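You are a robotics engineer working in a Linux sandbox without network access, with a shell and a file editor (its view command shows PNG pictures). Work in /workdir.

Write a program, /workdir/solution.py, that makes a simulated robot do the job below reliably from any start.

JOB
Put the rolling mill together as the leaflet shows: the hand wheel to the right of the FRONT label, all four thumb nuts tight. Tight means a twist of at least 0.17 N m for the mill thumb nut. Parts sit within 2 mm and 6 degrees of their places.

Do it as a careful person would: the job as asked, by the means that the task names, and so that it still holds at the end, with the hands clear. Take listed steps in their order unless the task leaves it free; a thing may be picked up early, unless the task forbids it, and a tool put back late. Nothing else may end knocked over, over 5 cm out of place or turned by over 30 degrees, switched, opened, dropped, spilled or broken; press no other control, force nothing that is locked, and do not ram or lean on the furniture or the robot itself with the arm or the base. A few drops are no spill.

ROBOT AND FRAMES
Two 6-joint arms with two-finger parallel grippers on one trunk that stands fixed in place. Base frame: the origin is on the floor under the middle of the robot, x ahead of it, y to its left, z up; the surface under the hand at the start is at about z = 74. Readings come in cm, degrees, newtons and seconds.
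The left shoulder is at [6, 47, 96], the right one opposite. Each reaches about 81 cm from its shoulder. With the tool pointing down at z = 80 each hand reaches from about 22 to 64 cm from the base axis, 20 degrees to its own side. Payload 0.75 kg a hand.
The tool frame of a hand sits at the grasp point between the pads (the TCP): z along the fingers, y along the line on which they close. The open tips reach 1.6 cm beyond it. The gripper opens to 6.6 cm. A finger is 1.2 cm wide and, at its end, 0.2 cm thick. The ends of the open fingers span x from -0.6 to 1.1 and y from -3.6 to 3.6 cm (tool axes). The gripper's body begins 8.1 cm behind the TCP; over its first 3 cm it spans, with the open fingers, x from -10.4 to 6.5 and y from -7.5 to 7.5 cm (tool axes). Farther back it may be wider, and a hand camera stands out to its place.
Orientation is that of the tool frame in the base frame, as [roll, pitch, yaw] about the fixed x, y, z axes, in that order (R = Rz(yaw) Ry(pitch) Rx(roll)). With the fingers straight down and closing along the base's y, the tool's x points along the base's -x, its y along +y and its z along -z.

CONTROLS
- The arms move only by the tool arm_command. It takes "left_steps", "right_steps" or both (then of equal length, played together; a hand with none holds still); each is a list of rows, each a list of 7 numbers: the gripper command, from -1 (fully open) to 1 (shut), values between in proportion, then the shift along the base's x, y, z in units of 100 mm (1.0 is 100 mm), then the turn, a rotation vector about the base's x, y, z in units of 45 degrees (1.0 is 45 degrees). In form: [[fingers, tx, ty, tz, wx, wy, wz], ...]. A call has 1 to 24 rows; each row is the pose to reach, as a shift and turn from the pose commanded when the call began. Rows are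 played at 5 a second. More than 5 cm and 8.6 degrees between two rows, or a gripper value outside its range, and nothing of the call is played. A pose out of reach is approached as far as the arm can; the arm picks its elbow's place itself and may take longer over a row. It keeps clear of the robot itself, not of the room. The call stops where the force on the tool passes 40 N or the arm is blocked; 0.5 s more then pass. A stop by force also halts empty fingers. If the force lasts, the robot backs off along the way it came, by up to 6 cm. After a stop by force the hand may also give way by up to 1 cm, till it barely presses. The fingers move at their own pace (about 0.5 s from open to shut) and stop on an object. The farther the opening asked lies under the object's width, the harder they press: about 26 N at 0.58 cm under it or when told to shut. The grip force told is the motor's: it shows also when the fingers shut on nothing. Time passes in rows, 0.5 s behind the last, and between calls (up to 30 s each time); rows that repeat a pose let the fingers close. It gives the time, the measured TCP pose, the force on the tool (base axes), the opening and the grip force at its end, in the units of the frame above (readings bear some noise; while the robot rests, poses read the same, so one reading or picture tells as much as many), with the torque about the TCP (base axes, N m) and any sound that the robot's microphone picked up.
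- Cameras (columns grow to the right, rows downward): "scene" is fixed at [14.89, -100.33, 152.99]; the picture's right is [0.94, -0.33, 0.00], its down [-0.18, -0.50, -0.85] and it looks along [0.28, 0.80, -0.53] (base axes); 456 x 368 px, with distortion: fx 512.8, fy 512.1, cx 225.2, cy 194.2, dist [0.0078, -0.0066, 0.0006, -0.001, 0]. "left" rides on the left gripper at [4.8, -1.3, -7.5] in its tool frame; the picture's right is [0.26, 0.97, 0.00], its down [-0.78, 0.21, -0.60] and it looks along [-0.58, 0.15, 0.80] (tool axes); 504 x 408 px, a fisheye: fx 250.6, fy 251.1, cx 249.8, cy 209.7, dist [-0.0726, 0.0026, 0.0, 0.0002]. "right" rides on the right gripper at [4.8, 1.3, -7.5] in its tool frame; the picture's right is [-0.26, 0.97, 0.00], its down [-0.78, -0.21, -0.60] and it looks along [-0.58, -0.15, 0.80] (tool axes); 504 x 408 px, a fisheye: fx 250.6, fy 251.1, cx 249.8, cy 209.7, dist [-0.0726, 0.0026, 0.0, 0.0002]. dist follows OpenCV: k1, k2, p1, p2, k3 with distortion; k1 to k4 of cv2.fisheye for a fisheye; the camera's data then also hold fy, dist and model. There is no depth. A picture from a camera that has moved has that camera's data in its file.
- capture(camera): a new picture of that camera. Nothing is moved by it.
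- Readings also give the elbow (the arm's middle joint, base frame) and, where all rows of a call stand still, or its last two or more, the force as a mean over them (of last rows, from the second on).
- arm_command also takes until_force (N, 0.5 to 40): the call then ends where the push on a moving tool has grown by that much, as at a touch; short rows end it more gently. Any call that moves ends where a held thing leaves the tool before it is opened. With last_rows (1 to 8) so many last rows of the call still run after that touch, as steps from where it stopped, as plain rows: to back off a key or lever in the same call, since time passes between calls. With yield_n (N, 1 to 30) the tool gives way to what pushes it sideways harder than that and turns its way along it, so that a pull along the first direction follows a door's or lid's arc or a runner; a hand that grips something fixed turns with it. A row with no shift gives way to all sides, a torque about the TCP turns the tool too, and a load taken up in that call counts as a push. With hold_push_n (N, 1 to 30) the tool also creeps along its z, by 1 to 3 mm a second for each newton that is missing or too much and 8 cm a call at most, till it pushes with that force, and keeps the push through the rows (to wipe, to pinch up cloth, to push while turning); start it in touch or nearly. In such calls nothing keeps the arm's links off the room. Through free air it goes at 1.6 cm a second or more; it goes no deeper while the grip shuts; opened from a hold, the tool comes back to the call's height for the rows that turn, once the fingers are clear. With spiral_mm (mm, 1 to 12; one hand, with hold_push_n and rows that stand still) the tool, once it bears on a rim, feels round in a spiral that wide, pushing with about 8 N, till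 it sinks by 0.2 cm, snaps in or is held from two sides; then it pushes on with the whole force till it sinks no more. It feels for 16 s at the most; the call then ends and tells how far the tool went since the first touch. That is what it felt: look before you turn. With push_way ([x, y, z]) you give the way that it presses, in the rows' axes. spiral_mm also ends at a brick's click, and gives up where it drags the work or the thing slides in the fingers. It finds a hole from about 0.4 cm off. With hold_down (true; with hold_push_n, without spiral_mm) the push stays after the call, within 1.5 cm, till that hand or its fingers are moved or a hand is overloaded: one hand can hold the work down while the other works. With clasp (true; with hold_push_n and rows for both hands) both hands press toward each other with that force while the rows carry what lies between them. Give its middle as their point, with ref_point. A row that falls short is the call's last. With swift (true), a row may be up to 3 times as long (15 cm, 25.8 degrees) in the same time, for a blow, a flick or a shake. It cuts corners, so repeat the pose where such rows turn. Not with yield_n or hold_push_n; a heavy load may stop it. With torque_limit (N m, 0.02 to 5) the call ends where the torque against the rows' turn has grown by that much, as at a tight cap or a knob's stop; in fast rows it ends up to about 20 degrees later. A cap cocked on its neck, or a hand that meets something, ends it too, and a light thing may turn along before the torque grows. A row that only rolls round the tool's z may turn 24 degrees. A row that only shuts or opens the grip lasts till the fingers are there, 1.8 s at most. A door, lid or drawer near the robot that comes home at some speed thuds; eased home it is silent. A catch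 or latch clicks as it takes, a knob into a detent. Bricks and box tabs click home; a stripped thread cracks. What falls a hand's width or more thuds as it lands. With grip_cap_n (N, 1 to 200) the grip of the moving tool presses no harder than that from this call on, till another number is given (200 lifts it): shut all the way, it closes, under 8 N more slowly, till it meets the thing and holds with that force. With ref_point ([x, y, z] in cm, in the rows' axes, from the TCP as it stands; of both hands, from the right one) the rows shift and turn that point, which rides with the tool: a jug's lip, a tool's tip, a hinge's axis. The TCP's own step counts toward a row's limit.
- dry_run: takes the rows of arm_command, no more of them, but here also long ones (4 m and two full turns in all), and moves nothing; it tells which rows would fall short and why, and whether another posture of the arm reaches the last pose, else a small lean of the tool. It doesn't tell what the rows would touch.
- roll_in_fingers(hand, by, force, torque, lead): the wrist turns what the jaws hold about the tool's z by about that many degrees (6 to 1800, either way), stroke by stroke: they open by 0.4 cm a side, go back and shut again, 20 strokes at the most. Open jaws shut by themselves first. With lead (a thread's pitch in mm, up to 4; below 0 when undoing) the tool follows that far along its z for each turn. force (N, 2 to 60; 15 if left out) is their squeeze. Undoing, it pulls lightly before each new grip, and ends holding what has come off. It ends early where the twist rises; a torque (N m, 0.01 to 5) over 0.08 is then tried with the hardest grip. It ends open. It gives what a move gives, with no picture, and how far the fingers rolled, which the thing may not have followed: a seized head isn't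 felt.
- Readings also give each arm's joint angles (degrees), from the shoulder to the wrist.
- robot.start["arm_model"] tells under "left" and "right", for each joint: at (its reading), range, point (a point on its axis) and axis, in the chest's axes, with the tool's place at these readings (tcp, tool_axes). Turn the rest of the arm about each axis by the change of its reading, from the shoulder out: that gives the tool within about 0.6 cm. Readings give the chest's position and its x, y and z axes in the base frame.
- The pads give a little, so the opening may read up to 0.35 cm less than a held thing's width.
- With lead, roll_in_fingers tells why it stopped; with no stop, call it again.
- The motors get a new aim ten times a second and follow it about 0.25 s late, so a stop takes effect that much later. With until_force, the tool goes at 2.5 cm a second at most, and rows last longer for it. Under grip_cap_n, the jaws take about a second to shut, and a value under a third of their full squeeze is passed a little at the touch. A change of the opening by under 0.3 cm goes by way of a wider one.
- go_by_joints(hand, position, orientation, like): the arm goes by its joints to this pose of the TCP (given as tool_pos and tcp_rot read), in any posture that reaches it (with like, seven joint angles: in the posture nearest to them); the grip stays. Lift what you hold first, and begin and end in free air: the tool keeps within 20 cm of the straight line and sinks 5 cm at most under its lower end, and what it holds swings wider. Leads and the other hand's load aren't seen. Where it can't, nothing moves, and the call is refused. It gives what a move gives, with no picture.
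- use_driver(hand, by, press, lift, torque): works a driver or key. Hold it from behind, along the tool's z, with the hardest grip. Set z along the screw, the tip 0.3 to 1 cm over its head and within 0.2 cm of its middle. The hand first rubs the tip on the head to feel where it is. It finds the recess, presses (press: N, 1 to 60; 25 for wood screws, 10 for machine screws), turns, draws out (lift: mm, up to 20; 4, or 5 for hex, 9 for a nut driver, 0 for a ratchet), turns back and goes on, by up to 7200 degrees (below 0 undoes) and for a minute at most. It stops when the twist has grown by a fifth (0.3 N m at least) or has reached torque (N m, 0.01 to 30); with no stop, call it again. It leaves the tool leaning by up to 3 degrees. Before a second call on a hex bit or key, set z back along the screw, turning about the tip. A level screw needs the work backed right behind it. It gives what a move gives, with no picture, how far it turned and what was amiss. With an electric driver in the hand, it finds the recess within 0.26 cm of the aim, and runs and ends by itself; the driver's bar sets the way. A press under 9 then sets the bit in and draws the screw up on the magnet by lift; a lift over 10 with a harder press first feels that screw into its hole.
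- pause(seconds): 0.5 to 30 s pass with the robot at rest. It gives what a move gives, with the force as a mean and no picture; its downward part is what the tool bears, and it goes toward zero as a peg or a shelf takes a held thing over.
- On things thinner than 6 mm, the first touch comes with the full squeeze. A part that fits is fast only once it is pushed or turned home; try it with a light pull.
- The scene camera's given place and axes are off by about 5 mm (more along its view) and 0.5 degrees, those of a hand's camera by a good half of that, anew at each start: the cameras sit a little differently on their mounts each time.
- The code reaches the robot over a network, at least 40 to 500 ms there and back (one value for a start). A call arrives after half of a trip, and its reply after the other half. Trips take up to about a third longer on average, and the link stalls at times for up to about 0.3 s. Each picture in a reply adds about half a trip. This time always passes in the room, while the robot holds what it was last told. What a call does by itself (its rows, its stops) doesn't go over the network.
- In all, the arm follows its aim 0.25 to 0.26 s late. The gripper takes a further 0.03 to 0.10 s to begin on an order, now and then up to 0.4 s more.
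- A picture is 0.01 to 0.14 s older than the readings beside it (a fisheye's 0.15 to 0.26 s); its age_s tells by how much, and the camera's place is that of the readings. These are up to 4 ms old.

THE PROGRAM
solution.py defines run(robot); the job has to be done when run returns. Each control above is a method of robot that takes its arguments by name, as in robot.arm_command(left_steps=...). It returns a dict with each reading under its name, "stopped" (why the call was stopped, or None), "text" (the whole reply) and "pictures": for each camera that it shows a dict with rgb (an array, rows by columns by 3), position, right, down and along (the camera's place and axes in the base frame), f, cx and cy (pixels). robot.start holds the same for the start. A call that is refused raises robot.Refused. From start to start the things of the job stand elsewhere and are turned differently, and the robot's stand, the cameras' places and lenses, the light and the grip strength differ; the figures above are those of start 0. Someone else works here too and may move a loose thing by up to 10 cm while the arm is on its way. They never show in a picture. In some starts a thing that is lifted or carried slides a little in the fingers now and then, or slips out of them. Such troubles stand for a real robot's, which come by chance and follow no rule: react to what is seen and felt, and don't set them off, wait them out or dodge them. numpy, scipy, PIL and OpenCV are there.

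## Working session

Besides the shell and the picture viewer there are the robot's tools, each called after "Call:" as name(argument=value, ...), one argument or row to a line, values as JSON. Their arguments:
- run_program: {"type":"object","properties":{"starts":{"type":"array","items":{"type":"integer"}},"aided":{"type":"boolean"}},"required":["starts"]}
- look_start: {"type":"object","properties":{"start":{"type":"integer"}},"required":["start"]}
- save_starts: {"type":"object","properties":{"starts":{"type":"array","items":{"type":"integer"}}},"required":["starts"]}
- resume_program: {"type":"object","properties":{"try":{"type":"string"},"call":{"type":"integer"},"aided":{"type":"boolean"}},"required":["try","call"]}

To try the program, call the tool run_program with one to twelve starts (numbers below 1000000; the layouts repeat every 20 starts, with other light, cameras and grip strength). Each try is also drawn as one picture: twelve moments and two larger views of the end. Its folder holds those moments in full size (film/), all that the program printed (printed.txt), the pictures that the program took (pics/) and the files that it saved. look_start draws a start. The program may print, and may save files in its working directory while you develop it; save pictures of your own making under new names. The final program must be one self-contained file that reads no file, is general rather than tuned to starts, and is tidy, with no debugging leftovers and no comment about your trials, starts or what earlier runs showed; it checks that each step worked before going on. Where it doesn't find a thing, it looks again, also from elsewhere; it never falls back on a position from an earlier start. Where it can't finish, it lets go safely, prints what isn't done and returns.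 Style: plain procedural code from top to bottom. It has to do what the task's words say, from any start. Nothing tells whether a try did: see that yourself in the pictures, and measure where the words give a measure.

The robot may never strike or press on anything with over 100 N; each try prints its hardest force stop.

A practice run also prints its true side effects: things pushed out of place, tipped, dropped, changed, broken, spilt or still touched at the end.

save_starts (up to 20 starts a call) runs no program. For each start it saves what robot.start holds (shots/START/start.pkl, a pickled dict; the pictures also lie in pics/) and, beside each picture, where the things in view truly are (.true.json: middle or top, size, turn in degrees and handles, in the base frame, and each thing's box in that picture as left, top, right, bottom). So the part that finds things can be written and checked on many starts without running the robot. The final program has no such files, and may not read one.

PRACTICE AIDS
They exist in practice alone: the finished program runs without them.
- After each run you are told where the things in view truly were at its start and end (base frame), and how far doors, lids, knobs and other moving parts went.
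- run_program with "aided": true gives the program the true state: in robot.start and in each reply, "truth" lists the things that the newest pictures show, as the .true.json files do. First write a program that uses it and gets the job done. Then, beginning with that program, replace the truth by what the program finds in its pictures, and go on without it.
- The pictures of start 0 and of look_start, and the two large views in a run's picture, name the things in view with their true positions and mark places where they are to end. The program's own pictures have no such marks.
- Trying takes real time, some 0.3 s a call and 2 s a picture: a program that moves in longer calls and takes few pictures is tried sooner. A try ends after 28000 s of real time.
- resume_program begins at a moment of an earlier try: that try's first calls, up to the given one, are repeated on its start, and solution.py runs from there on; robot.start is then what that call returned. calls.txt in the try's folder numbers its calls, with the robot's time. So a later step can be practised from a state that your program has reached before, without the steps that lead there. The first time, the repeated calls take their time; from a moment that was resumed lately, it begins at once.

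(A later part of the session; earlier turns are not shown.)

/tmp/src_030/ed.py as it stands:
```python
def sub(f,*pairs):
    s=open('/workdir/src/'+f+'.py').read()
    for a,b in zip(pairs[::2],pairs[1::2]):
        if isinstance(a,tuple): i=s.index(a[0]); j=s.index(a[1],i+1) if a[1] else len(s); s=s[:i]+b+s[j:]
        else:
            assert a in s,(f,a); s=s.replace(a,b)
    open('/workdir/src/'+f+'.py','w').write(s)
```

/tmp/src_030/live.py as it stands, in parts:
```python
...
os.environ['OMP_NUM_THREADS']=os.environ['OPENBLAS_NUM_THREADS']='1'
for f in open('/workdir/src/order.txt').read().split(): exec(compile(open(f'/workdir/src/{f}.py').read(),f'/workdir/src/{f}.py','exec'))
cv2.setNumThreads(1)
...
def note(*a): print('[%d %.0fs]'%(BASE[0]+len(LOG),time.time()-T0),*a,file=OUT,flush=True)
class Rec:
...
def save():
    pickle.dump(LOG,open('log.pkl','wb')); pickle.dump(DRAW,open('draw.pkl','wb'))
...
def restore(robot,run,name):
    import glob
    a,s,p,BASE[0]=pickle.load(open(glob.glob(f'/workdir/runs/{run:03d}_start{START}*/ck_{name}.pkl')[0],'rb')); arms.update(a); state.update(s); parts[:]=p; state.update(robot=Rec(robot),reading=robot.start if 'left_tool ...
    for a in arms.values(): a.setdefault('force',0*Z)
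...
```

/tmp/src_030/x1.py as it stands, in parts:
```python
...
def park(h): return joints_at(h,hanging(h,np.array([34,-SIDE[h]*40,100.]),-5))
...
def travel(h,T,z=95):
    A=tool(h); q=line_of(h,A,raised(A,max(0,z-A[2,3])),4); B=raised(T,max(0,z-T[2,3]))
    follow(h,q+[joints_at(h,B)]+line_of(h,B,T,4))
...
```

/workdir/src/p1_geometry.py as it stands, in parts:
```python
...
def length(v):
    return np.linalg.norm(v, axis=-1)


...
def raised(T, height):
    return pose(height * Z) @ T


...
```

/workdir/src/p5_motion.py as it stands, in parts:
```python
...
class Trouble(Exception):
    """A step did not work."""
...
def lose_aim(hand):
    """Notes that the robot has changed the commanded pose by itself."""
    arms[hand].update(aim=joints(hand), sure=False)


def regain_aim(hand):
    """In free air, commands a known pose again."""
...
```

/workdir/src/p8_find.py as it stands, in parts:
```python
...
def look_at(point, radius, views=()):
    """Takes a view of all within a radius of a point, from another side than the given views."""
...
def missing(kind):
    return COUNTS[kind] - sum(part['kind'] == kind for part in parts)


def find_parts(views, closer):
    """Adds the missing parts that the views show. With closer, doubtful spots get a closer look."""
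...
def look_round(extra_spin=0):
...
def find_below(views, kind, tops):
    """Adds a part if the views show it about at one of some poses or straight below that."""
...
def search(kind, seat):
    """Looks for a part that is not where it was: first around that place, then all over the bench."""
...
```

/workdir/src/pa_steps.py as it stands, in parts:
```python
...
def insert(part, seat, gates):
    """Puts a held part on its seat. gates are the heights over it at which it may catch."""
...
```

```bash
cd /workdir/src; cat p9_plan.py pb_run.py x2.py
```

```text
# ---------------------------------------------------------------- choosing grips
# A grip is the pose of the tool in a part's own axes. Where no one grip suits both the place where a part lies
# and its seat, the part is set down on the way and gripped anew, by either hand.

PLAY, LET_GO = 1.5, 0.6
REGRIP_COST = 4.0


def pinches(kind):
    """Where the fingertips may close on a part: point, closing direction, width, cost, and whether it will do to mount it."""
    def around(count):
        return [turn(Z * np.pi * k / count)[0] for k in range(count)]

    if kind in BLOCKS:
        heights = {'bronze': (-0.35,), 'double': (0.4, -0.4), 'cap': (0.5,)}[kind]
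        return [(z * Z, Y, 2.45, 0, True) for z in heights] + [((SHAPES[kind]['corners'][:, 2].max() - 0.9) * Z, X, 3.0, 1, False)]
    if kind in ROLLERS:
        return [(R @ (0, -1.2 * (kind == 'wheel'), -0.5), R @ X, 3.0, 0, True) for R in (turn(a * DEG * Y) for a in range(-30, 31, 6))]
    return {'yoke': [(-1.7 * Z, X, 3.0, 0, True), (-1.12 * Z, X, 3.0, 1, True)]
            + [(0 * Z, axis, 0.7, 5, False) for axis in around(6)],
            'nut': [(-0.25 * Z, axis, 2.35, 0, True) for axis in around(8)],
            'gear': [(0.2 * Z, axis, 2.0, 0, True) for axis in around(8)],
            'handle': [(-0.7 * Z, turn(a * DEG * Z) @ Y, 1.6, abs(a) / 10, not a) for a in (0, -20, 20)],
            'frame': [(np.array([-3.9, y, 4.0]), Y, 1.8, 0, True) for y in (4.2, -4.2)]}[kind]


def rough_pinches(kind):
    """Pinches askew and off the middle, for a part that lies awkwardly."""
    chance, rows = np.random.default_rng(1), pinches(kind)
    for point, axis, width, cost, _ in rows * (300 // len(rows)):
        skew, shift = (np.cross(axis, chance.uniform(-size, size, 3)) for size in (24 * DEG, 0.2 * width))
        if nearest(np.array([point + shift]), [faces_of(SHAPES[kind]['corners'])]) < -0.35:
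            yield point + shift, turn(skew) @ axis, width + 1.6 * length(skew), cost + 1 + 5 * length(skew) + 3 * length(shift), False


@functools.cache
def grips_of(kind, source=pinches):
    """All grips on a part, with their widths, their costs and whether they will do to mount it."""
    rows = []
    for point, axis, width, cost, exact in source(kind):
        for closing, angle in itertools.product((axis, -axis), np.arange(0, 360, 5)):
            along = turn(closing * angle * DEG) @ unit(closing * closing[2] - Z)
            rows.append((pose(point, np.c_[np.cross(closing, along), closing, along]) @ pose(-TIPS), width, cost, exact))
    grips, widths, costs, exact = (np.array(column) for column in zip(*rows))
    room = np.concatenate([clearance(grips[k:k + 999], widths[k:k + 999] + PLAY, SHAPES[kind]['cloud'])
                           for k in range(0, len(grips), 999)])
    return [column[room > 0.1] for column in (grips, widths, costs + 4 * np.maximum(0.4 - room, 0), exact)]


def reach_costs(hand, tools, easy_lean):
    """How awkward each of an array of tool poses is, leaving aside other things: infinitely so if out of reach."""
    costs = np.full(len(tools), np.inf)
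    wrists = tools[:, :3, 3] - HAND * tools[:, :3, 2] - SHOULDER[hand]
    down = np.flatnonzero((tools[:, 2, 2] < -0.45) & (length(wrists) < 61.5))
    if len(down):
        T = tools[down]
        q, above = joints_at(hand, T), joints_at(hand, raised(T, 4))
        room = headroom(T)
        cost = ((np.pi - tilt_of(T)) / (easy_lean * DEG)) ** 2 + 0.5 * (q[:, 5] / np.pi) ** 2 + 3 * np.maximum(0.35 - room, 0)
        cost += 1.5 * ~within_limits(q, np.array([5, 2.5, 10, 10, 8, 15]))
        costs[down] = np.where(within_limits(q) & within_limits(above, -3) & (room > 0), cost, np.inf)
    return costs


def footprint(kind, T):
    return apply(T, SHAPES[kind]['cloud'])[:, :2]


def is_small(part):
    """Whether a part is loose and easily moved out of the way."""
    return part['seat'] is None and part['kind'] not in ('board', 'yoke', *ROLLERS)


def lying(kind, spot, R):
    """The pose of a part that touches the ground at a spot."""
    return pose((*spot[:2], floor_under(spot) - (SHAPES[kind]['corners'] @ R[2]).min()), R)


def rests_for(part, rotations, mill):
    """Places on the board, or on the bench beside it, where a part can be set down, with their costs."""
    corners = SHAPES[part['kind']]['corners']
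    radius = length(corners[:, :2]).max()
    spots = apply(state['home'], [(x, y, 0) for x in np.arange(0.75 * radius - 18, 10, 1.5) for y in np.arange(-28, 43, 1.5)])
    costs = 0.04 * length(spots - part['pose'][:3, 3]) + 0.03 * length(spots - mill[:3, 3])
    room = cKDTree(state['lane']).query(spots[:, :2])[0] - radius
    for other in parts:
        if other is not part:
            apart = cKDTree(footprint(other['kind'], other['pose'])).query(spots[:, :2])[0] - radius
            yields = (apart < 1.2) & (is_small(other) and not is_small(part))
            costs, room = costs + REGRIP_COST * yields, np.where(yields, room, np.minimum(room, apart))
    costs += 0.6 * np.maximum(4 - room, 0)
    free = (room > 1.4 - 0.1 * radius) & ((inside_board(spots) > 0.75 * radius + 1.2) | (inside_board(spots) < -radius - 0.8))
    chosen = []
    for k in np.argsort(costs):
        if free[k] and all(length(spots[k] - spots[j]) > 4 for j in chosen):
            chosen.append(k)
    return [(lying(part['kind'], spots[k], R), costs[k] + 2 * (abs(R[2]).max() < 0.98)) for k in chosen[:40] for R in rotations]


def lyings(part):
    """The rotations in which to set a part down: upright, or leaning a little as it does. One that has fallen over
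    may need to lie on another side first."""
    sides, up = [resting(part['kind'])], part['pose'][2, :3]
    if tilt_of(part['pose']) > 15 * DEG and part['kind'] not in ('yoke', 'handle', *ROLLERS):
        sides.append(turn(22 * DEG * unit(np.cross(up, Z))))
    if tilt_of(part['pose']) > 50 * DEG:
        sides += FALLEN[:2] + [R.T for R in FALLEN]
    return [turn(Z * yaw * DEG) @ R for R in sides for yaw in np.arange(0, 360, 30)]


def mill_before(kind, T):
    """Points on the mill at T as it is just before the last part of a kind goes in."""
    last = max(k for k, step in enumerate(STEPS) if step[0] == kind)
    built = [('frame', pose())] + [(step[0], step[1][0]) for step in STEPS[:last]]
    return np.vstack([apply(T @ seat, SHAPES[name]['cloud']) for name, seat in built])


def pick_costs(part, grips, widths, own, points=None):
    """How awkward each grip is on a part as it lies, for the better hand."""
    costs = np.minimum(*(reach_costs(hand, part['pose'] @ grips, 35) for hand in SIDE)) + own
    usable = np.argsort(costs)[:1500]
    room = np.zeros(len(costs))
    room[usable] = clearance(part['pose'] @ grips[usable], widths[usable] + PLAY, obstacles(part) if points is None else points)
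    return costs + np.where(room > 0.05, 4 * np.maximum(0.6 - room, 0), np.inf)


def hemmed_in(part, mill):
    """Whether the mill, standing about there, would make a part much harder to pick up."""
    nearer = pose(unit((part['pose'] - mill)[:3, 3] * [1, 1, 0])) @ mill
    beside, alone = (pick_costs(part, *grips_of(part['kind'])[:3], points).min()
                     for points in (mill_before(part['kind'], nearer), np.zeros((0, 3))))
    return beside > alone + 0.3


def plan(part, seats, mill, aside=False, rough=False):
    """The hand, the grip, its width and the pose to bring a part to next, and the seat if that pose is one of the seats.

    mill is where the mill will stand by then. With aside, the part is only to be set down out of the way."""
    kind = part['kind']
    grips, widths, own, exact = grips_of(kind)
    if rough:
        more = grips_of(kind, rough_pinches)
        best = np.argsort(pick_costs(part, *more[:3]))[:300]
        grips, widths, own, exact = (np.concatenate([a, b[best]]) for a, b in zip(grips_of(kind), more))
    hands, count = list(SIDE), len(grips)
    points = obstacles(part)
    later = np.vstack([points, mill_before(kind, mill)]) if aside else points

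    def costs_at(T, easy_lean):
        return np.concatenate([reach_costs(hand, T @ grips, easy_lean) + own / 2 for hand in hands]).astype(np.float32)

    def check(k):
        around = later if k else points
        if k > len(seats):
            around = around[length(around - places[k][:3, 3]) > length(SHAPES[kind]['corners']).max()]
        usable = np.flatnonzero(costs[k] < np.inf)
        gaps = widths[usable % count] + (LET_GO if 0 < k <= len(seats) else PLAY)
        room = clearance(places[k] @ grips[usable % count], gaps, around)
        costs[k, usable] += np.where(room > 0.05, 4 * np.maximum(0.6 - room, 0), np.inf)
        checked.add(k)

    def cheapest():
        """The cost of the best chain of moves, its first grip and its first goal."""
        while True:
            choices, onward = [], np.where(np.isnan(extras), 0, np.inf).astype(np.float32)
            for _ in range(4):
                total = costs + onward[:, None]
                holding = total.min(0)
                choices.append((holding, total.argmin(0), (costs + holding).argmin(1)))
                onward = np.where(np.isnan(extras), np.inf, (costs + holding).min(1) + extras)
            totals = [(costs[0] + holding).min() for holding, _, _ in choices]
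            moves = int(np.argmin(totals[aside:])) + aside
            chain = [0]
            for _, goals, best_grips in choices[moves::-1]:
                chain.append(goals[best_grips[chain[-1]]])
            if totals[moves] == np.inf or checked.issuperset(chain):
                return totals[moves], choices[moves][2][0], chain[1]
            check(next(k for k in chain if k not in checked))

    places = [part['pose']] + [mill @ seat for seat in seats]
    extras = np.float32([np.inf] + [np.nan] * len(seats))
    costs = np.array([costs_at(places[0], 35)] + [np.where(np.tile(exact, 2), costs_at(T, 18), np.inf) for T in places[1:]])
    checked = set(range(1, len(places))) if aside else set()
    cost, grip, goal = cheapest()
    if cost > REGRIP_COST + 1 + costs[0].min():
        rests = rests_for(part, lyings(part), mill)
        places += [T for T, _ in rests]
        extras = np.float32(np.r_[extras, [REGRIP_COST + extra for _, extra in rests]])
        costs = np.vstack([costs] + [costs_at(T, 35) for T, _ in rests])
        cost, grip, goal = cheapest()
    note('plan', kind, brief(part['pose']), 'cost %.1f' % cost, hands[grip // count], 'seat' if goal <= len(seats) else brief(places[goal]), 'lean %.0f %.0f' % tuple(180 - tilt_of(places[k] @ grips[grip % count]) / DEG for k in (0, goal)), widths[grip % count], len(checked))  # dev
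    if cost > (20 if is_small(part) else 40) and not rough:
        return plan(part, seats, mill, aside, True)
    if cost == np.inf:
        lose(part, 'cannot be gripped as it seems to lie')
    seat = seats[goal - 1] if goal <= len(seats) else None
    return hands[grip // count], grips[grip % count], widths[grip % count], places[goal], seat


def lane_to(T):
    """The ground that the frame passes over on its way to T."""
    base = footprint('frame', parts[0]['pose'])[SHAPES['frame']['cloud'][:, 2] < 0.3]
    return np.vstack([base + share * (T - parts[0]['pose'])[:2, 3] for share in np.linspace(0, 1, 12)])


def work_place():
    """The nearest place on the board where the hand that fetches the rollers can come straight down on every stud."""
    shoulder = SHOULDER[nearer_hand(apply(state['home'], CRADLES[0]))]
    fixed = cKDTree(np.vstack([footprint(p['kind'], p['pose']) for p in parts if p['kind'] in ('board', *ROLLERS)]))
    choices = []
    for x, y in itertools.product(np.arange(-14, 1), np.arange(-14, 15)):
        T = state['home'] @ pose((x, y, 0))
        reach = length((apply(T, np.insert(STUDS, 2, 0, 1)) - shoulder)[:, :2]).max()
        choices.append((5 * max(reach - 56.3, 0) + np.hypot(x, y), T))
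    return next((T for _, T in sorted(choices, key=lambda c: c[0]) if fixed.query(lane_to(T))[0].min() > 1.8), state['home'])


def spins(position, count, axis=Z):
    return [pose(position, turn(axis * 2 * np.pi * k / count)) for k in range(count)]


def flips(seats):
    return seats + [seat @ spun(np.pi * X) for seat in seats]


# The steps of the leaflet: the part, the poses in the mill that are all the same to it, and the heights over them
# at which it may catch on the mill. A nut's seat here is where its thread takes.
STEPS = ([('bronze', spins((0, y, 4.2), 2), (7.1,)) for y in (-4.2, 4.2)]
         + [('wheel', [seat for seat in spins((0, 0, 4.95), 60, Y) if seat[2, 2] > 0.75], (6.6, 1.3))]
         + [('double', flips(spins((0, y, 6.52), 2)), (5.5, 1.3)) for y in (-4.2, 4.2)]
         + [('roller', [seat for seat in spins((0, 0, 8.05), 60, Y) if seat[2, 2] > 0.75], (3.5, 1.3))]
         + [('cap', spins((0, y, 9.25), 2), (2.4, 1.3)) for y in (-4.2, 4.2)]
         + [('yoke', spins((0, 0, 11.87), 2), (2.2,))]
         + [('nut', spins((*stud, 12.7), 16), (0.7,)) for stud in STUDS]
         + [('gear', [seat @ spun(Z * np.pi / 16) for seat in spins((0, y, 12.5), 16)], (1.75,)) for y in (-4.2, 4.2)]
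         + [('handle', spins((0, 0, 13.97), 4)[1::2], (1.75, 0.8))])


# ---------------------------------------------------------------- sliding the mill
# The hand slides the mill by a front post. It pushes in strokes, swinging about its fingertips with the elbow at
# rest, because the elbow's friction would add to the force that the robot reads and stop it.

SWINGS = (27, 22, 17, 12, 0)
LIFT = 0.4


def swung(grip, angle):
    """A grip on a post, or an array of them, swung about the fingertips to lean so many degrees more."""
    R, result = turn(-angle * DEG * Y), grip.copy()
    result[..., :3, :3] = R @ grip[..., :3, :3]
    result[..., :3, 3] += (grip - result)[..., :3, :3] @ TIPS
    return result


def post_grip(goal, swings):
    """The hand, the grip on a post and the swing with which to slide the mill. An arm is stiffest along its reach."""
    grips, widths, _, _ = grips_of('frame')
    choices = []
    for hand, swing in itertools.product(SIDE, swings):
        costs = ((135 - tilt_of(grips) / DEG + swing / 2) / 10) ** 2 + 2 * (grips[:, 1, 3] * SIDE[hand] > 0) - 0.3 * swing
        for T, held in ((state['work'], grips), (goal, swung(grips, swing))):
            points = np.vstack([apply(part['pose'] if part['seat'] is None else T @ part['seat'], SHAPES[part['kind']]['cloud'])
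                                for part in parts])
            room = np.minimum(*(clearance(T @ held @ pose(-back * Z), widths + PLAY, points) for back in (0, 4)))
            costs = costs + np.where(room > 0.3, 0, np.inf)
            costs = costs + np.maximum(*(reach_costs(hand, T @ held @ pose(-back * Z), 60) for back in (0, 5)))
        costs = costs - 20 * abs(unit((goal - state['work'])[:3, 3]) @ unit(goal[:3, 3] - SHOULDER[hand]))
        choices.append((costs.min(), hand, grips[costs.argmin()], swing))
    cost, hand, grip, swing = min(choices, key=lambda choice: choice[0])
    note('post %.1f' % cost, hand, swing, brief(grip), round(180 - tilt_of(grip) / DEG), joints_at(hand, state['work'] @ grip) // DEG, joints_at(hand, goal @ swung(grip, swing)) // DEG)  # dev
    if cost == np.inf:
        raise Trouble('there is no way to grip the frame')
    return hand, grip, swing


def haul(hand, goal, grips):
    """Slides the held mill toward a goal with as much force as that takes, bearing some of its weight.

    The hand passes through the grips on the way, and stops at the last. Returns about where the mill then is."""
    def rest():
        return (apply(goal @ grips[0], TIPS) - apply(tool(hand), TIPS)) * [1, 1, 0]

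    way, effort, k = unit(rest()), 8.0, 0
    for _ in range(40):
        before, elbow = rest(), joints(hand)[2]
        if before @ way < 0.6 or gap_of(hand) < 1.2 or 0 < k == len(grips) - 1:
            break
        course = unit(before - (before @ way - 5) * way)
        arms[hand]['force'] = effort * (course + LIFT * Z)
        choices = joints_at(hand, pose(0.2 * course - before) @ goal @ grips)
        k = np.argmin(abs(choices[:, 2] - elbow))
        choices[1:, 2] = elbow
        if not follow(hand, [choices[k]], 0.5, free=False):
            break
        note('  shove', k, rest()[:2], '%.2f %.0f' % (apply(tool(hand), TIPS)[2] - 78.8, effort), state['reading'][hand + '_force'], gap_of(hand))  # dev
        spare = 35 - length(state['reading'][hand + '_force'])
        effort = np.clip(effort + min(2 * (1.3 - (before - rest()) @ way), 0.4 * spare), 4, 32)
    arms[hand]['force'], mill = 0 * Z, pose(-rest()) @ goal
    follow(hand, [joints_at(hand, mill @ grips[k])], 1.5, free=False)
    return mill


def shove(goal, swings):
    """Slides the mill over the board toward a goal."""
    hand, grip, swing = post_grip(goal, swings)
    park(OTHER[hand])
    arms[hand]['gap'] = OPEN
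    travel(hand, state['work'] @ grip @ pose(-5 * Z))
    see_mill(look(hand), 1.0)
    set_gap(hand, 1.8 + PLAY)
    slide(hand, state['work'] @ grip)
    settle(hand, state['work'] @ grip, TIPS, 0.15, 0.3)
    set_gap(hand, 0)
    move_mill(haul(hand, goal, np.array([swung(grip, angle) for angle in np.arange(0, swing + 0.1, 0.25)])))
    set_gap(hand, 1.8 + PLAY)
    slide(hand, tool(hand) @ pose(-5 * Z), free=False)
    regain_aim(hand)
    find_mill()
    note('SHOVED', brief(state['work']), brief(goal))  # dev


def bring_mill(goal, near_enough, swings):
    for _ in range(8):
        if length((state['work'] - goal)[:2, 3]) < near_enough:
            return
        clear_ground(lane_to(goal), goal)
        shove(goal, swings)
    raise Trouble('the mill did not slide far enough')


def fetch_mill():
    bring_mill(work_place(), 1.8, (0,))


def return_mill():
    bring_mill(state['home'], 2.0, SWINGS)


# ---------------------------------------------------------------- the job

def recover():
    """Brings both hands into free air, empty, and finds the mill again if they were at it."""
    at_mill = bool(parts) and any(length((tool(hand) - state['work'])[:2, 3]) < 16 for hand in SIDE)
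    state['astray'] = state['astray'] or at_mill
    state['lane'] = state['lane'][:0]
    for hand, arm in arms.items():
        if not arm['load'] and arm['gap'] < 2:
            set_gap(hand, gap_of(hand) + 1)
        if tool(hand)[2, 3] < BOARD + 17:
            slide(hand, raised(tool(hand), min(8, BOARD + 18 - tool(hand)[2, 3])), 1.5, free=False)
        lose_aim(hand)
        if arm['load']:
            set_down(arm['load'], arm['load']['taken'])
    if state['astray']:
        find_mill()
        state['astray'] = False


def attempt(action, *arguments):
    """Tries a step until it has worked. Tells whether it did."""
    for tries in range(6):
        try:
            if tries:
                recover()
            action(*arguments)
            return True
        except (Trouble, state['robot'].Refused) as trouble:
            state['troubles'] += 1
            note('TROUBLE', trouble)  # dev
            print(f'Trying again, because {trouble}.')
    return False


def run(robot):
    state.update({'robot': robot, 'reading': robot.start, 'troubles': 0, 'dropped': False, 'astray': False,
                  'last seen': {}, 'lane': np.zeros((0, 2))})
    for hand in SIDE:
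        arms[hand] = {'error': np.zeros(9), 'lags': FIRST_LAGS, 'gap': OPEN, 'load': None, 'force': 0 * Z,
                      'tint': BOARD_TINT}
        lose_aim(hand)
        regain_aim(hand)
    work(0)


def work(first):
    mounts = [(f'mounting a {step[0]}', mount, *step) for step in STEPS]
    nuts = [('tightening a nut', tighten, *STEPS[k]) for k in (9, 12, 10, 11)]
    jobs = [('finding the parts', survey), ('drawing the frame near', fetch_mill), *mounts[:-3], *nuts, *mounts[-3:],
            ('putting the mill back', return_mill)]
    for k, (_, *job) in enumerate(jobs):
        if k < first: continue  # dev
        if not attempt(*job):
            print('Not done: ' + ', '.join(name for name, *_ in jobs[k:]) + '.')
            note('GAVE UP', k)  # dev
            attempt(recover)
            break
        checkpoint(k)  # dev
    else:
        print('The mill is assembled.')
    for hand in SIDE:
        attempt(park, hand)
from truth import layout,KIND
def brief(T): return np.r_[T[:3,3],turn_of(T[:3,:3])/DEG]
def true_pose(t):
    k=t['kind']; return pose(np.array(t['centre'])+(k=='wheel')*.9*Y,turn(Z*(t['yaw']+(0 if k in('gear','handle') else 90))*DEG))
def true_F(s): return np.array([t['centre'] for t in layout(s) if t['kind']=='roller'][0])-[8.7,21,3.1]
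def true_of(part):
    t=min((t for t in state.get('truth') or () if KIND.get(t['name'])==part['kind']),key=lambda t:length(t['centre']-part['pose'][:3,3]),default=None)
    return t and (t['centre'],t['yaw'],t['tilt'])
```

```bash
cd /workdir/src; cat pa_steps.py
```

```text
# ---------------------------------------------------------------- picking up and setting down

WEIGHTS = {'wheel': 5.0, 'roller': 3.7, 'yoke': 4.7, 'double': 1.3, 'cap': 0.8, 'bronze': 0.6, 'nut': 0.2, 'gear': 0.9,
           'handle': 1.1}


def level_slack(T, across, height, tilt, spin):
    """The covariance, in a part's own axes, of errors that are given in the room's axes."""
    R = np.kron(np.eye(2), T[:3, :3])
    return R.T @ slack_of((across, across, height), (tilt, tilt, spin)) @ R


def backed_off(T, distance):
    """A tool pose moved up along the faces of its fingers."""
    return pose(distance * unit(Z - T[2, 1] * T[:3, 1])) @ T


def held_pose(part):
    return tool(part['hand']) @ part['held']


def lose(part, why):
    """Gives a part up for lost, so that it will be looked for."""
    if part['hand']:
        part['pose'], state['dropped'] = held_pose(part), True
        arms[part['hand']].update(load=None, force=0 * Z)
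    state['last seen'][part['kind']] = part['pose']
    forget(part)
    raise Trouble(f'the {part["kind"]} {why}')


def see_held(part, view, radius):
    """Finds how a part sits in the fingers. Tells how well it is seen."""
    guess = held_pose(part)
    tips = inv(part['held']) @ pose(TIPS)
    carry = np.kron(np.eye(2), tips[:3, :3])
    carry[:3, 3:] = np.cross(tips[:3, 3], tips[:3, :3].T).T
    slack = carry @ slack_of((0.05 + 0.3 * radius, 0.08, 0.05 + 0.2 * radius), (1.5, 2 + 6 * radius, 2 + 3 * radius)) @ carry.T
    found = locate(view, part['kind'], guess, slack, radius, neighbours(guess[:3, 3], part))
    note('  held %.2f' % found['score'], brief(inv(tips) @ inv(guess) @ found['pose'] @ tips), gap_of(part['hand']))  # dev
    part.update(pose=found['pose'], held=inv(tool(part['hand'])) @ found['pose'])
    return found['score']


def reach_for(hand, T, width):
    set_gap(hand, width + PLAY)
    slide(hand, backed_off(T, 0.25))
    settle(hand, T, TIPS, 0.1, 0.13)


def pick(part, hand, grip, width):
    park(OTHER[hand])
    arms[hand]['gap'] = OPEN
    travel(hand, backed_off(part['pose'] @ grip, 4.5))
    found = locate(look(hand), part['kind'], part['pose'], level_slack(part['pose'], 0.5, 0.15, 2, 5), 1.0,
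                   neighbours(part['pose'][:3, 3], part))
    note('  pick %.2f' % found['score'], brief(found['pose']), brief(inv(part['pose']) @ found['pose']))  # dev
    if found['score'] < 0.22:
        lose(part, 'is not where it was')
    part.update(pose=found['pose'], taken=found['pose'])
    reach_for(hand, part['pose'] @ grip, width)
    set_gap(hand, 0)
    if not 0.55 * width < gap_of(hand) < width + 0.7:
        note('  gap', gap_of(hand), width)  # dev
        set_gap(hand, width + PLAY)
        lose(part, 'was missed')
    part.update(hand=hand, width=width, held=inv(tool(hand)) @ part['pose'])
    part['held'][1, 3] = inv(grip)[1, 3]
    arms[hand].update(load=part, force=WEIGHTS[part['kind']] * Z)
    slide(hand, raised(tool(hand), 3))
    before = held_pose(part)
    if see_held(part, look(hand), 0.5) < 0.2 or (before - part['pose'])[2, 3] > 0.25:
        raise Trouble(f'the {part["kind"]} sits badly in the fingers')


def let_go(part, play, distance):
    hand = part['hand']
    part['hand'] = None
    arms[hand].update(load=None, force=0 * Z)
    set_gap(hand, gap_of(hand) + play)
    slide(hand, backed_off(tool(hand), distance))


def set_down(part, T):
    hand = part['hand']
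    travel(hand, raised(T, 1.6) @ inv(part['held']))
    slide(hand, raised(T, 0.6) @ inv(part['held']))
    for height in (-0.1, -0.45):
        if (held_pose(part) - T)[2, 3] > 0.25:
            slide(hand, raised(T, height) @ inv(part['held']), 0.6, free=False)
    up = T[:3, :3] @ (T[2, :3] if part['kind'] in ROLLERS else np.round(T[2, :3]))
    part['pose'] = T if T is part['taken'] else lying(part['kind'], held_pose(part)[:3, 3], turn_onto(up, Z) @ T[:3, :3])
    note('  down', brief(inv(T) @ held_pose(part)))  # dev
    let_go(part, PLAY, 4.5)


# ---------------------------------------------------------------- putting parts into the mill

def move_mill(T):
    state['work'] = T
    for part in parts:
        if part['seat'] is not None:
            part['pose'] = T @ part['seat']


def shape_mill():
    """Makes one shape of all that is built so far."""
    built = [part for part in parts if part['seat'] is not None]
    SHAPES['mill'] = {'edges': np.vstack([moved(part['seat'], SHAPES[part['kind']]['edges']) for part in built
                                          if part['kind'] not in BLOCKS + ROLLERS]),
                      'faces': [f for part in built for f in faces_in(part['seat'], SHAPES[part['kind']]['faces'])],
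                      'corners': SHAPES['frame']['corners']}


def see_mill(view, radius=0.0):
    """Corrects the pose of the mill by a view."""
    shape_mill()
    others = [part for part in neighbours(state['work'][:3, 3]) if part['seat'] is None]
    found = locate(view, 'mill', state['work'], slack_of(0.3 + radius / 2, (0.4, 0.4, 1 + 3 * radius)), radius, others)
    note('  mill %.2f %d' % (found['score'], found['count']), brief(inv(state['work']) @ found['pose']))  # dev
    if found['score'] < (0.22 if found['count'] > 150 else 0.15):
        raise Trouble('the mill is not where it was')
    move_mill(found['pose'])


def spot_mill(views):
    """The score and the pose of the mill in views, which may have been shifted and turned."""
    shape_mill()
    level = pose((*state['work'][:2, 3], BOARD), turn(Z * heading(state['work'][:, 0])))
    camera = camera_of(views[0])
    for span in (0, 4, 12):
        tries = [match(views[0], SHAPES['mill'], inv(camera) @ level @ pose((x, y, 0), turn(Z * yaw * DEG)), 3)
                 for x, y in itertools.product(range(-span, span + 1, 4), repeat=2) for yaw in range(-42, 43, 7)]
        tries = [locate(views[0], 'mill', raised(camera @ seen, BOARD - (camera @ seen)[2, 3]), slack_of(1.0, (1, 1, 5)), 1.5)
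                 for _, seen in sorted(tries, key=lambda t: -t[0])[:3 + span]]
        score, T = refine_over(views, 'mill', max(tries, key=lambda t: t['score'])['pose'], slack_of(0.3, 1), ())
        note('spot mill', span, round(score, 2), brief(T))  # dev
        if score > 0.28:
            break
    return score, T


def find_mill():
    top = state['work'][:3, 3] + (9 + state['troubles'] % 3) * Z
    views = [look_at(top, 9)]
    score, T = spot_mill(views + [look_at(top, 8, views)])
    if score < 0.2:
        raise Trouble('the mill was not found')
    move_mill(T)


def off_seat(part, seat):
    """How far a held part is from its seat, in the mill's axes."""
    return (inv(state['work']) @ held_pose(part) - seat)[:3, 3]


def over_seat(part, seat, height):
    """The tool pose that holds a part at a height over its seat."""
    return state['work'] @ raised(seat, height) @ inv(part['held'])


def foot_of(part, seat):
    """The point of a held part that goes in first, in the tool frame."""
    return apply(part['held'], seat[2, :3] * (SHAPES[part['kind']]['corners'] @ seat[2, :3]).min())


def line_up(part, seat, height):
    """Brings a held part to a height over its seat, by sight."""
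    hand = part['hand']
    for tries in range(4):
        view = look(hand)
        see_held(part, view, 0.0 if tries else 0.4)
        see_mill(view, 0.0 if tries else 0.6)
        note('  line', off_seat(part, seat), turn_of((inv(state['work']) @ held_pose(part) @ inv(seat))[:3, :3]) / DEG)  # dev
        if np.all(abs(off_seat(part, seat) - (height + 0.45) * Z) < (0.3, 0.3, 0.45)):
            break
        slide(hand, over_seat(part, seat, height + 0.45))
    lower(part, seat, height)
    settle(hand, over_seat(part, seat, height), foot_of(part, seat), 0.035, 0.17)
    note('  line', off_seat(part, seat))  # dev


def lower(part, seat, height):
    """Aims a held part at a height over its seat. Tells how far it stays above that."""
    hand, T = part['hand'], over_seat(part, seat, height)
    q = joints_at(hand, T)
    if abs(q[0] - joints(hand)[0]) < 0.25 * DEG:
        q[0] = joints(hand)[0]
    follow(hand, [trimmed(hand, q, T, foot_of(part, seat))[0]], 0.7, free=False)
    note('  lower %.2f' % height, off_seat(part, seat), state['reading'][hand + '_force'], gap_of(hand))  # dev
    return off_seat(part, seat)[2] - height


def feel(part, seat, radius):
    """Rubs a held part round in a widening spiral, by the wrist, so that it finds its way in."""
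    hand, q, foot = part['hand'], joints(part['hand']), foot_of(part, seat)
    middle, aims = over_seat(part, seat, off_seat(part, seat)[2]), []
    pivot = pose(apply(middle, foot))
    for share in [*np.linspace(0, 1, 23), 0]:
        angle = 6 * np.pi * share
        sway = pose(radius * share ** 0.7 * turn(Z * angle)[0], turn(Z * 1.5 * DEG * np.sin(1.4 * angle)))
        wrist = aim_for(hand, trimmed(hand, q, pivot @ sway @ inv(pivot) @ middle, foot)[0])
        aims.append(np.r_[arms[hand]['aim'][:3], wrist[3:]])
    play(hand, aims)
    note('  feel', off_seat(part, seat), state['reading'][hand + '_force'], gap_of(hand))  # dev


def sink(part, seat, heights, radius):
    """Lowers a held part through heights, feeling for the way where it is held up. Tells whether it got there."""
    for height in heights:
        for more in (0, 0.2):
            if lower(part, seat, height - more) < 0.33 + more:
                break
            feel(part, seat, radius + more)
            if off_seat(part, seat)[2] - height < 0.25:
                break
        else:
            return False
    return True


def press_home(part, seat):
    """Presses a held part onto its seat. Tells whether it is seen to be there."""
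    if lower(part, seat, -0.3) > 0.42:
        feel(part, seat, 0.2)
    view = look(part['hand'])
    see_held(part, view, 0.0)
    see_mill(view)
    note('  home', off_seat(part, seat))  # dev
    return np.all(abs(off_seat(part, seat)) < ((0.17, 0.17, 0.25) if part['kind'] == 'nut' else (0.3, 0.5, 0.4)))


def check_hold(part, seat):
    """Makes sure that the hand has room at the seat, as the part now sits in the fingers."""
    T = over_seat(part, seat, 0)
    note('  room %.2f' % clearance(T, gap_of(part['hand']), obstacles())[0])  # dev
    if clearance(T, gap_of(part['hand']), obstacles())[0] < -0.05 or not within_limits(joints_at(part['hand'], T), -4):
        raise Trouble(f'the {part["kind"]} has shifted in the fingers')


def insert(part, seat, gates):
    """Puts a held part on its seat. gates are the heights over it at which it may catch."""
    hand = part['hand']
    travel(hand, over_seat(part, seat, gates[0] + 1.6))
    for radius in (0.2, 0.3) * 2:
        for gate, next_gate in zip(gates, gates[1:] + (-0.2,)):
            if gate == gates[0] or part['kind'] in ROLLERS:
                line_up(part, seat, gate + 0.3)
                check_hold(part, seat)
            count = int((gate - next_gate - 0.8) / 1.5 + 1.8)
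            if not sink(part, seat, np.linspace(gate - 0.5, next_gate + 0.35, count), radius):
                break
        else:
            if press_home(part, seat):
                part.update(seat=seat, pose=state['work'] @ seat)
                let_go(part, LET_GO, max(gates[0], 3))
                return
        note('RETRY')  # dev
        slide(hand, over_seat(part, seat, gates[0] + 0.9), 1.2, free=False)
        regain_aim(hand)
    raise Trouble(f'the {part["kind"]} does not go in')


def sits_on(kind, T, seat):
    """Whether a part at T is on a seat. A nut may be screwed down from there."""
    actual = inv(state['work']) @ T
    shift = (actual - seat)[:3, 3]
    return (np.all(abs(shift + np.clip(-shift[2], 0, THREAD * (kind == 'nut')) * Z) < 0.35)
            and length(turn_of((actual @ inv(seat))[:3, :3])) < 13 * DEG)


def note_seat(part, seat):
    """Takes a part for built in, as it is seen to sit on a seat."""
    actual = inv(state['work']) @ part['pose']
    shift = np.clip((actual - seat)[:3, 3], (-0.07, -0.07, -THREAD * (part['kind'] == 'nut')), (0.07, 0.07, 0))
    part['seat'] = pose(seat[:3, 3] + shift, turn(turn_of((actual @ inv(seat))[:3, :3]) * Z) @ seat[:3, :3])
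    move_mill(state['work'])


def check_seated(part, hand, seat, gates):
    """Looks whether a part sits on its seat and not higher up."""
    set_gap(hand, OPEN if part['kind'] not in ROLLERS else 4.5)
    view = look(hand)
    see_mill(view, 0.4)
    heights = (0, *gates, -THREAD / 2, -THREAD) if part['kind'] == 'nut' else (0, *gates)
    tries = [(locate(view, part['kind'], state['work'] @ raised(seat, height), slack_of(0.15, 3), 0,
                     neighbours(part['pose'][:3, 3], part)), height) for height in heights]
    found = max(tries, key=lambda t: t[0]['score'] - 0.05 * (t[1] > 0))[0]
    note('  SEATED', part['kind'], '%.2f %d' % (found['score'], found['count']), (inv(state['work']) @ found['pose'] - seat)[:3, 3], np.array([t[0]['score'] for t in tries]), true_of(part))  # dev
    if found['score'] < 0.24 or not sits_on(part['kind'], found['pose'], seat):
        lose(part, 'is not seen on its seat')
    part['pose'] = found['pose']
    note_seat(part, seat)


def seated_at(kind, seat):
    return next((part for part in parts if part['kind'] == kind and part['seat'] is not None
                 and length((part['seat'] - seat)[:3, 3]) < 1), None)


def loose(kind, seat):
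    """The loose part of a kind that lies nearest to a seat."""
    if missing(kind):
        search(kind, seat)
    return min((part for part in parts if part['kind'] == kind and part['seat'] is None),
               key=lambda part: length((part['pose'] - state['work'] @ seat)[:3, 3]))


def clear_ground(ground, mill, spared=None):
    """Sets aside the small parts that lie on some ground or too near the mill's next place. Tells whether there were any."""
    state['lane'] = ground
    in_the_way = [part for part in parts if is_small(part) and part is not spared
                  and (cKDTree(ground).query(footprint(part['kind'], part['pose']))[0].min() < 1.1
                       or mill is not state['work'] and hemmed_in(part, mill))]
    for part in in_the_way:
        seats = next(seats for kind, seats, _ in STEPS if kind == part['kind'])
        hand, grip, width, goal, _ = plan(part, seats, mill, aside=True)
        pick(part, hand, grip, width)
        set_down(part, goal)
    state['lane'] = ground[:0]
    return bool(in_the_way)


def mount(kind, seats, gates):
    if seated_at(kind, seats[0]):
        return
    part = loose(kind, seats[0])
    for seat in seats:
        if sits_on(kind, part['pose'], seat):
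            return note_seat(part, seat)
    for _ in range(7):
        hand, grip, width, goal, seat = plan(part, seats, state['work'])
        if seat is not None:
            pick(part, hand, grip, width)
            insert(part, seat, gates)
            return check_seated(part, hand, seat, gates)
        if not clear_ground(footprint(kind, goal), state['work'], part):
            pick(part, hand, grip, width)
            set_down(part, goal)
    raise Trouble(f'the {kind} cannot be brought to the mill')


# ---------------------------------------------------------------- tightening the nuts

NUT_POINT = np.array([0.35, 0.0, 1.48])
# Twists in N m: that which tells that a nut is down, that with which it is tightened, and the least that it must bear.
SNUG, FIRM, TIGHT = 0.12, 0.28, 0.19


def rolled(hand, nut, roll):
    """The upright tool pose with the fingertips round a nut, well clear of the yoke, and the last joint at a roll."""
    x, y, z = nut['seat'][:3, 3]
    T = state['work'] @ pose((x, y, max(z - 0.1, 12.22)), turn(np.pi * Y))
    ahead = (roll - joints_at(hand, T)[5] + np.pi) % (2 * np.pi) - np.pi
    return T @ spun(Z * SIDE[hand] * ahead) @ pose(-NUT_POINT)


def roll_to(hand, nut, roll, pace, **options):
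    """Rolls the fingers round a nut, while the rest of the wrist keeps them centred on it."""
    q, start, aims = joints(hand), arms[hand]['aim'][5], []
    for angle in np.linspace(start, roll, int(abs(roll - start) / pace) + 2)[1:]:
        aims.append([*aim_for(hand, trimmed(hand, np.r_[q[:5], angle], rolled(hand, nut, angle), NUT_POINT)[0])[:5], angle])
    play(hand, aims, swift=pace > 8 * DEG, **options)


def twist(hand, nut, start, by, limit):
    """Grips a nut at a roll and turns it on, both in degrees. Tells whether its twist rose to the limit."""
    first, last = SIDE[hand] * DEG * np.array([start, start + by])
    roll_to(hand, nut, first, 23.8 * DEG)
    back = apply(inv(rolled(hand, nut, joints(hand)[5])) @ tool(hand), NUT_POINT)[2] - 1.48  # dev
    settle(hand, rolled(hand, nut, first), NUT_POINT, 0.1, 0.17)
    set_gap(hand, 0)
    if not 1.9 < gap_of(hand) < 2.7:
        set_gap(hand, 3.6)
        raise Trouble('a nut was missed')
    roll_to(hand, nut, last, by / 13.9 * DEG, torque_limit=limit)
    note('  twist', limit, gap_of(hand), round(SIDE[hand] * joints(hand)[5] / DEG - start), '%.2f' % -back, apply(inv(state['work']) @ tool(hand), NUT_POINT) - (*nut['seat'][:2, 3], 12))  # dev
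    met = 'torque' in (state['reading']['stopped'] or '')
    set_gap(hand, 3.6)
    nut['seat'] = raised(nut['seat'], -min(PITCH * by / 360, nut['seat'][2, 3] + THREAD - STUD_TOP))
    if not arms[hand]['sure']:
        regain_aim(hand)
        slide(hand, rolled(hand, nut, joints(hand)[5]), free=False)
    return met


def tighten(kind, seats, gates):
    mount(kind, seats, gates)
    nut = seated_at(kind, seats[0])
    hand = nearer_hand(nut['pose'][:3, 3])
    park(OTHER[hand])
    travel(hand, raised(rolled(hand, nut, -165 * DEG * SIDE[hand]), 3))
    check_seated(nut, hand, seats[0], gates)
    set_gap(hand, 3.6)
    slide(hand, raised(rolled(hand, nut, -165 * DEG * SIDE[hand]), 0.2))
    for stroke in range(16):
        if twist(hand, nut, -165, 330, SNUG) and (twist(hand, nut, 7 * stroke - 160, 50, FIRM)
                                                  or twist(hand, nut, 7 * stroke - 150, 40, TIGHT)):
            break
    else:
        raise Trouble('a nut does not come tight')
    slide(hand, raised(tool(hand), 3))
    check_seated(nut, hand, seats[0], gates)
    if nut['seat'][2, 3] > STUD_TOP - THREAD / 2:
        raise Trouble('a nut is not down on the yoke')
```

```bash
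cd /workdir/src; export OMP_NUM_THREADS=1 OPENBLAS_NUM_THREADS=1; cat ed.py; cat t16.py; cat t21.py; cat ../lg; cat off.py
```

```text
def sub(f,*pairs):
    s=open('/workdir/src/'+f+'.py').read()
    for a,b in zip(pairs[::2],pairs[1::2]):
        if isinstance(a,tuple): i=s.index(a[0]); j=s.index(a[1],i+1) if a[1] else len(s); s=s[:i]+b+s[j:]
        else:
            assert a in s,(f,a); s=s.replace(a,b)
    open('/workdir/src/'+f+'.py','w').write(s)
# dry planning on true layouts
from t9 import *
import dev
dev.brief=brief; state['last seen']={}
def guess_tilt(t,T):
    if t['kind'] in ROLLERS or t['tilt']<2: return T
    c=[k for k in CAL if k%20==s]
    if t['kind']=='yoke': return pose(T[:3,3]+.2*Z,[f[1] for f in CAL[c[0]]['found'] if f[0]=='yoke'][0][:3,:3]) if c else pose((*T[:2,3],77.2),T[:3,:3])
    if t['tilt']>60: return T@spun(X*np.pi/2)
    p=T[:3,3]-state['home'][:3,3]; up=[X,-X,Y,-Y][np.argmin(abs(np.r_[p[0]+19.3,p[0]-12.8,p[1]+30,p[1]-30]))]
    return pose(T[:3,3],turn(np.cross(up,Z)*t['tilt']*DEG)@T[:3,:3])
for s in eval(sys.argv[1]):
    N=[]; dev.note=(lambda *a:N.append(a)) if len(sys.argv)<3 else (lambda *a:(N.append(a),print(*a))); t0=time.time()
    for h in SIDE: arms[h]=dict(error=np.zeros(9))
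    state['home']=pose(true_F(s)); parts[:]=[new_part('frame',state['home'],pose()),new_part('board',state['home'])]+[new_part(t['kind'],guess_tilt(t,true_pose(t))) for t in layout(s) if t['kind']!='frame']
    state['work']=state['home']; W=work_place(); out=[]
    def done(p,T,seat=None):
        out.append('%s%s%s(%s)'%(p['kind'][:2],N[-1][4][0].upper(),'' if seat is None else '!',N[-1][3][5:] if seat is None else N[-1][6].split()[2])); p['pose'],p['seat']=T,seat
    dev.search=lambda *a:0
    def fail(*a): raise Trouble()
    dev.lose=fail
    dev.pick=dev.check_seated=lambda *a:0; dev.set_down=done; dev.insert=lambda p,seat,g:done(p,W@seat,seat)
    clear_ground(lane_to(W),W); out=[str(len(out))+'|']; move_mill(W)
    for st in STEPS[:16-4*(s==11)]:
        try: mount(*st)
        except Trouble: out.append('FAIL'); done(loose(st[0],st[1][0]),W@st[1][0],st[1][0])
    print(s,W[:2,3],' '.join(o for o in out if '!' not in o or int(o[5:-1])>25),round(time.time()-t0),flush=True)
from off import *
dev.note=print
def why(part):
    grips,widths,own,exact=grips_of(part['kind']); T=part['pose']@grips; print(part['kind'],brief(part['pose']),len(T))
    for hand in SIDE:
        down=T[:,2,2]<-.45; q=joints_at(hand,T); lim=within_limits(q); ab=within_limits(joints_at(hand,raised(T,4)),-3)
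        c=HAND_CORNERS@T[:,:3,:3].swapaxes(1,2)+T[:,None,:3,3]; room=(c[...,2]-floor_under(c)); tip=room[:,:8].min(1); body=room[:,8:].min(1); cl=clearance(T,widths+PLAY,obstacles(part))
        m=down&lim; print(hand,'down',down.sum(),'lim',m.sum(),'above',(m&ab).sum(),'tip',(m&(tip>0)).sum(),'body',(m&(body>0)).sum(),'clear',(m&(cl>.05)).sum(),'all',(m&ab&(tip>0)&(body>0)&(cl>.05)).sum(), 'best tip',tip[m&ab&(body>0)&(cl>.05)].max(initial=-9))
ck(25,51,1); why(loose('bronze')); print([(t['centre'],t['tilt']) for t in layout(11) if t['kind']=='bronze'])
for s in (2,14):
    for h in SIDE: arms[h]=dict(error=np.zeros(9))
    state['home']=pose(true_F(s)); parts[:]=[new_part('frame',state['home'],pose()),new_part('board',state['home'])]+[new_part(t['kind'],true_pose(t)) for t in layout(s) if t['kind']!='frame']
    move_mill(work_place()); why(max((p for p in parts if p['kind']=='bronze'),key=lambda p:p['pose'][0,3])); print([(t['centre'],t['tilt']) for t in layout(s) if t['kind']=='bronze'])
#!/bin/bash
# lg RUN START [from-call to-call]
f=$(ls -d /workdir/runs/$(printf %03d $1)_start$2 /workdir/runs/$(printf %03d $1)_start$2_* 2>/dev/null | head -1)/out.txt
if [ -n "$3" ]; then awk -v a=$3 -v b=${4:-99999} '{ if (match($0,/^\[[0-9]+/)) n=substr($0,2,RLENGTH-1)+0; if (n>=a && n<=b) print }' $f; else grep -E "TROUBLE|RETRY|GAVE|Error|SEATED|!!|SHOVED" $f | grep -v torque; fi | tr -s ' ' | sed 's/\[ /[/g; s/ \]/]/g; s/\([ [-]\)0\.\([0-9]\)/\1.\2/g; s/^\[\([0-9]*\) [0-9]*s\]/\1/' | cut -c1-200
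from t9 import *
import dev
dev.brief=brief; dev.BASE=[0]; dev.LOG=[]
def ck(run,st,name):
    a,s,p,n=pickle.load(open(glob.glob(f'/workdir/runs/{run:03d}_start{st}*/ck_{name}.pkl')[0],'rb')); arms.update(a); state.update(s); parts[:]=p; return n
def numbered(run,st):
    L=load(run,str(st)+'*'); return {i+1:e for i,e in enumerate(L)}
def moves(run,st,base,a,b,h='left'):
    L=numbered(run,st)
    for n in range(a,b+1):
        e=L[n-base]; r=e['r']
        if e['kind']=='move': print(n,r['clock'],len(e['k'].get(h+'_steps',[])),r[h+'_tool_pos'],r[h+'_force'],r[h+'_wrist_torque'],r[h+'_finger_gap'],r[h+'_finger_force'],r[h+'_joint angles'][-1])
def aims_of(L):
    cmd={'left':None,'right':None}; out=[]
    for n,e in L.items():
        if e['kind']!='move': continue
        k,r=e['k'],e['r']
        if e['name']=='go_by_joints': cmd[k['hand']]=pose(k['position'],Rotation.from_euler('xyz',k['orientation'],True).as_matrix()); continue
        h='left' if 'left_steps' in k else 'right'
        if r['stopped'] or 'out of reach' in r['text']: cmd[h]=None
        if cmd[h] is None: continue
        row=np.array(k[h+'_steps'][-1]); cmd[h]=pose(cmd[h][:3,3]+10*row[1:4],turn(row[4:]*45*DEG)@cmd[h][:3,:3])
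        state['reading']=r; out.append((n,h,joints_for(h,cmd[h]),joints(h),np.r_[r[h+'_force'],100*np.array(r[h+'_wrist_torque'])],r[h+'_finger_gap'],r[h+'_finger_force']))
    return out
```

```bash
cd /workdir/src; export OMP_NUM_THREADS=1 OPENBLAS_NUM_THREADS=1
cat > /tmp/e1.py <<'EOF'
import sys; sys.path.insert(0,'/workdir/src')
from ed import sub
sub('p8_find',("def search(kind, seat):",None),'''def search_near(kind):
    """Looks for a lost part around the place where it was last."""
    T = state['last seen'][kind]
    seats = sorted((state['work'] @ raised(seats[0], 3) for name, seats, _ in STEPS if name == kind),
                   key=lambda seat: length((seat - T)[:3, 3]))
    on_mill = int(length((T - state['work'])[:2, 3]) < 8)
    point, radius = np.r_[T[:2, 3], BOARD + 11 * on_mill], 2 + SIGNS[kind][2] + state['troubles'] % 3
    views = [look_at(point, radius)]
    views.append(look_at(point, radius + 4, views))
    find_below(views, kind, [T] + seats[:on_mill])
    find_parts(views, False)


def search_bench(kind):
    views = look_round(-20)
    find_parts(views, False)
    find_parts(views, True)
    if missing(kind):
        raise Trouble(f'a {kind} was not found')
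''',
'''    if not choices:
        raise Trouble('there is no place to look from')
    park(OTHER[hand])
    arms[hand]['gap'] = OPEN
    travel(hand, max(choices, key=lambda choice: choice[0])[1])
''','''    if choices:
        park(OTHER[hand])
        arms[hand]['gap'] = OPEN
        travel(hand, max(choices, key=lambda choice: choice[0])[1])
''')
sub('pa_steps','search(kind, seat)','search_bench(kind)')
sub('pb_run','''        state['astray'] = False

''','''        state['astray'] = False
    for kind in filter(missing, state['last seen']):
        search_near(kind)

''','''"""Brings both hands into free air, empty, and finds the mill again if they were at it."""''',
'''"""Brings both hands into free air, empty. Finds the mill again if they were at it, and looks for lost parts."""''',
("def run(robot):","    mounts = "),'''def begin(robot):
    state.update({'robot': robot, 'reading': robot.start, 'troubles': 0, 'dropped': False, 'astray': False,
                  'last seen': {}, 'lane': np.zeros((0, 2))})
    for hand in SIDE:
        arms[hand] = {'error': np.zeros(9), 'lags': FIRST_LAGS, 'gap': OPEN, 'load': None, 'force': 0 * Z,
                      'tint': BOARD_TINT}
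        lose_aim(hand)
        regain_aim(hand)


def run(robot):
    begin(robot)
''','if k < first: continue','if k < FIRST[0]: continue')
sub('live',("def begin(robot):",None),"FIRST=[0]\n")
sub('p3_fit',""", 'edges': edges, 'miss': miss + np.sum((pixels - edges['pixels']) * edges['normals'], 1), 'pull': pull.max(1)}
""","""}
        result.update({'edges': edges, 'miss': miss + np.sum((pixels - edges['pixels']) * edges['normals'], 1), 'pull': pull.max(1)})  # dev
""")
EOF
python3 /tmp/e1.py
cat > build.py <<'EOF'
import re
s=''.join(open(f'/workdir/src/{f}.py').read() for f in open('/workdir/src/order.txt').read().split() if f!='x2')
s='\n'.join(l for l in s.split('\n') if not l.endswith('# dev'))
s=re.sub(r'\n{4,}','\n\n\n',s).rstrip()+'\n'
compile(s,'solution','exec'); open('/workdir/final.py','w').write(s)
print(len(s.split('\n')),'lines; longest',max(map(len,s.split('\n'))))
EOF
cat > mkres.py <<'EOF'
import sys,glob,pickle
# mkres.py RUN K : stub that resumes after checkpoint K
open('/workdir/solution.py','w').write(f'''exec(open('/workdir/src/live.py').read())
whole=run
FIRST[0]={int(sys.argv[2])+1}
def begin(robot): restore(robot.r,{int(sys.argv[1])},{int(sys.argv[2])})
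def run(robot):
  try: whole(Rec(robot))
  except Exception: note(traceback.format_exc())
  finally: save()
''')
EOF
python3 build.py; python3 -m pyflakes ../final.py 2>&1 | head; python3 t16.py "[2,13]" & python3 t16.py "[8,14]"; wait
```

```text
2007 lines; longest 135
python3.13: No module named pyflakes
8 [40. 10.] 5| caR(9.7) yoR(28.6) yoL(15.6) geR!(35) 11
2 [45. 15.] 4| FAIL yoR!(55) geL!(35) geR(6.8) haR(6.4) 15
14 [40. 10.] 4| brL(17.3) yoR!(30) geR!(35) haR!(30) 11
13 [40. 10.] 6| caR(10.8) yoR(28.4) yoL(15.5) geR!(35) haR!(30) 10
```

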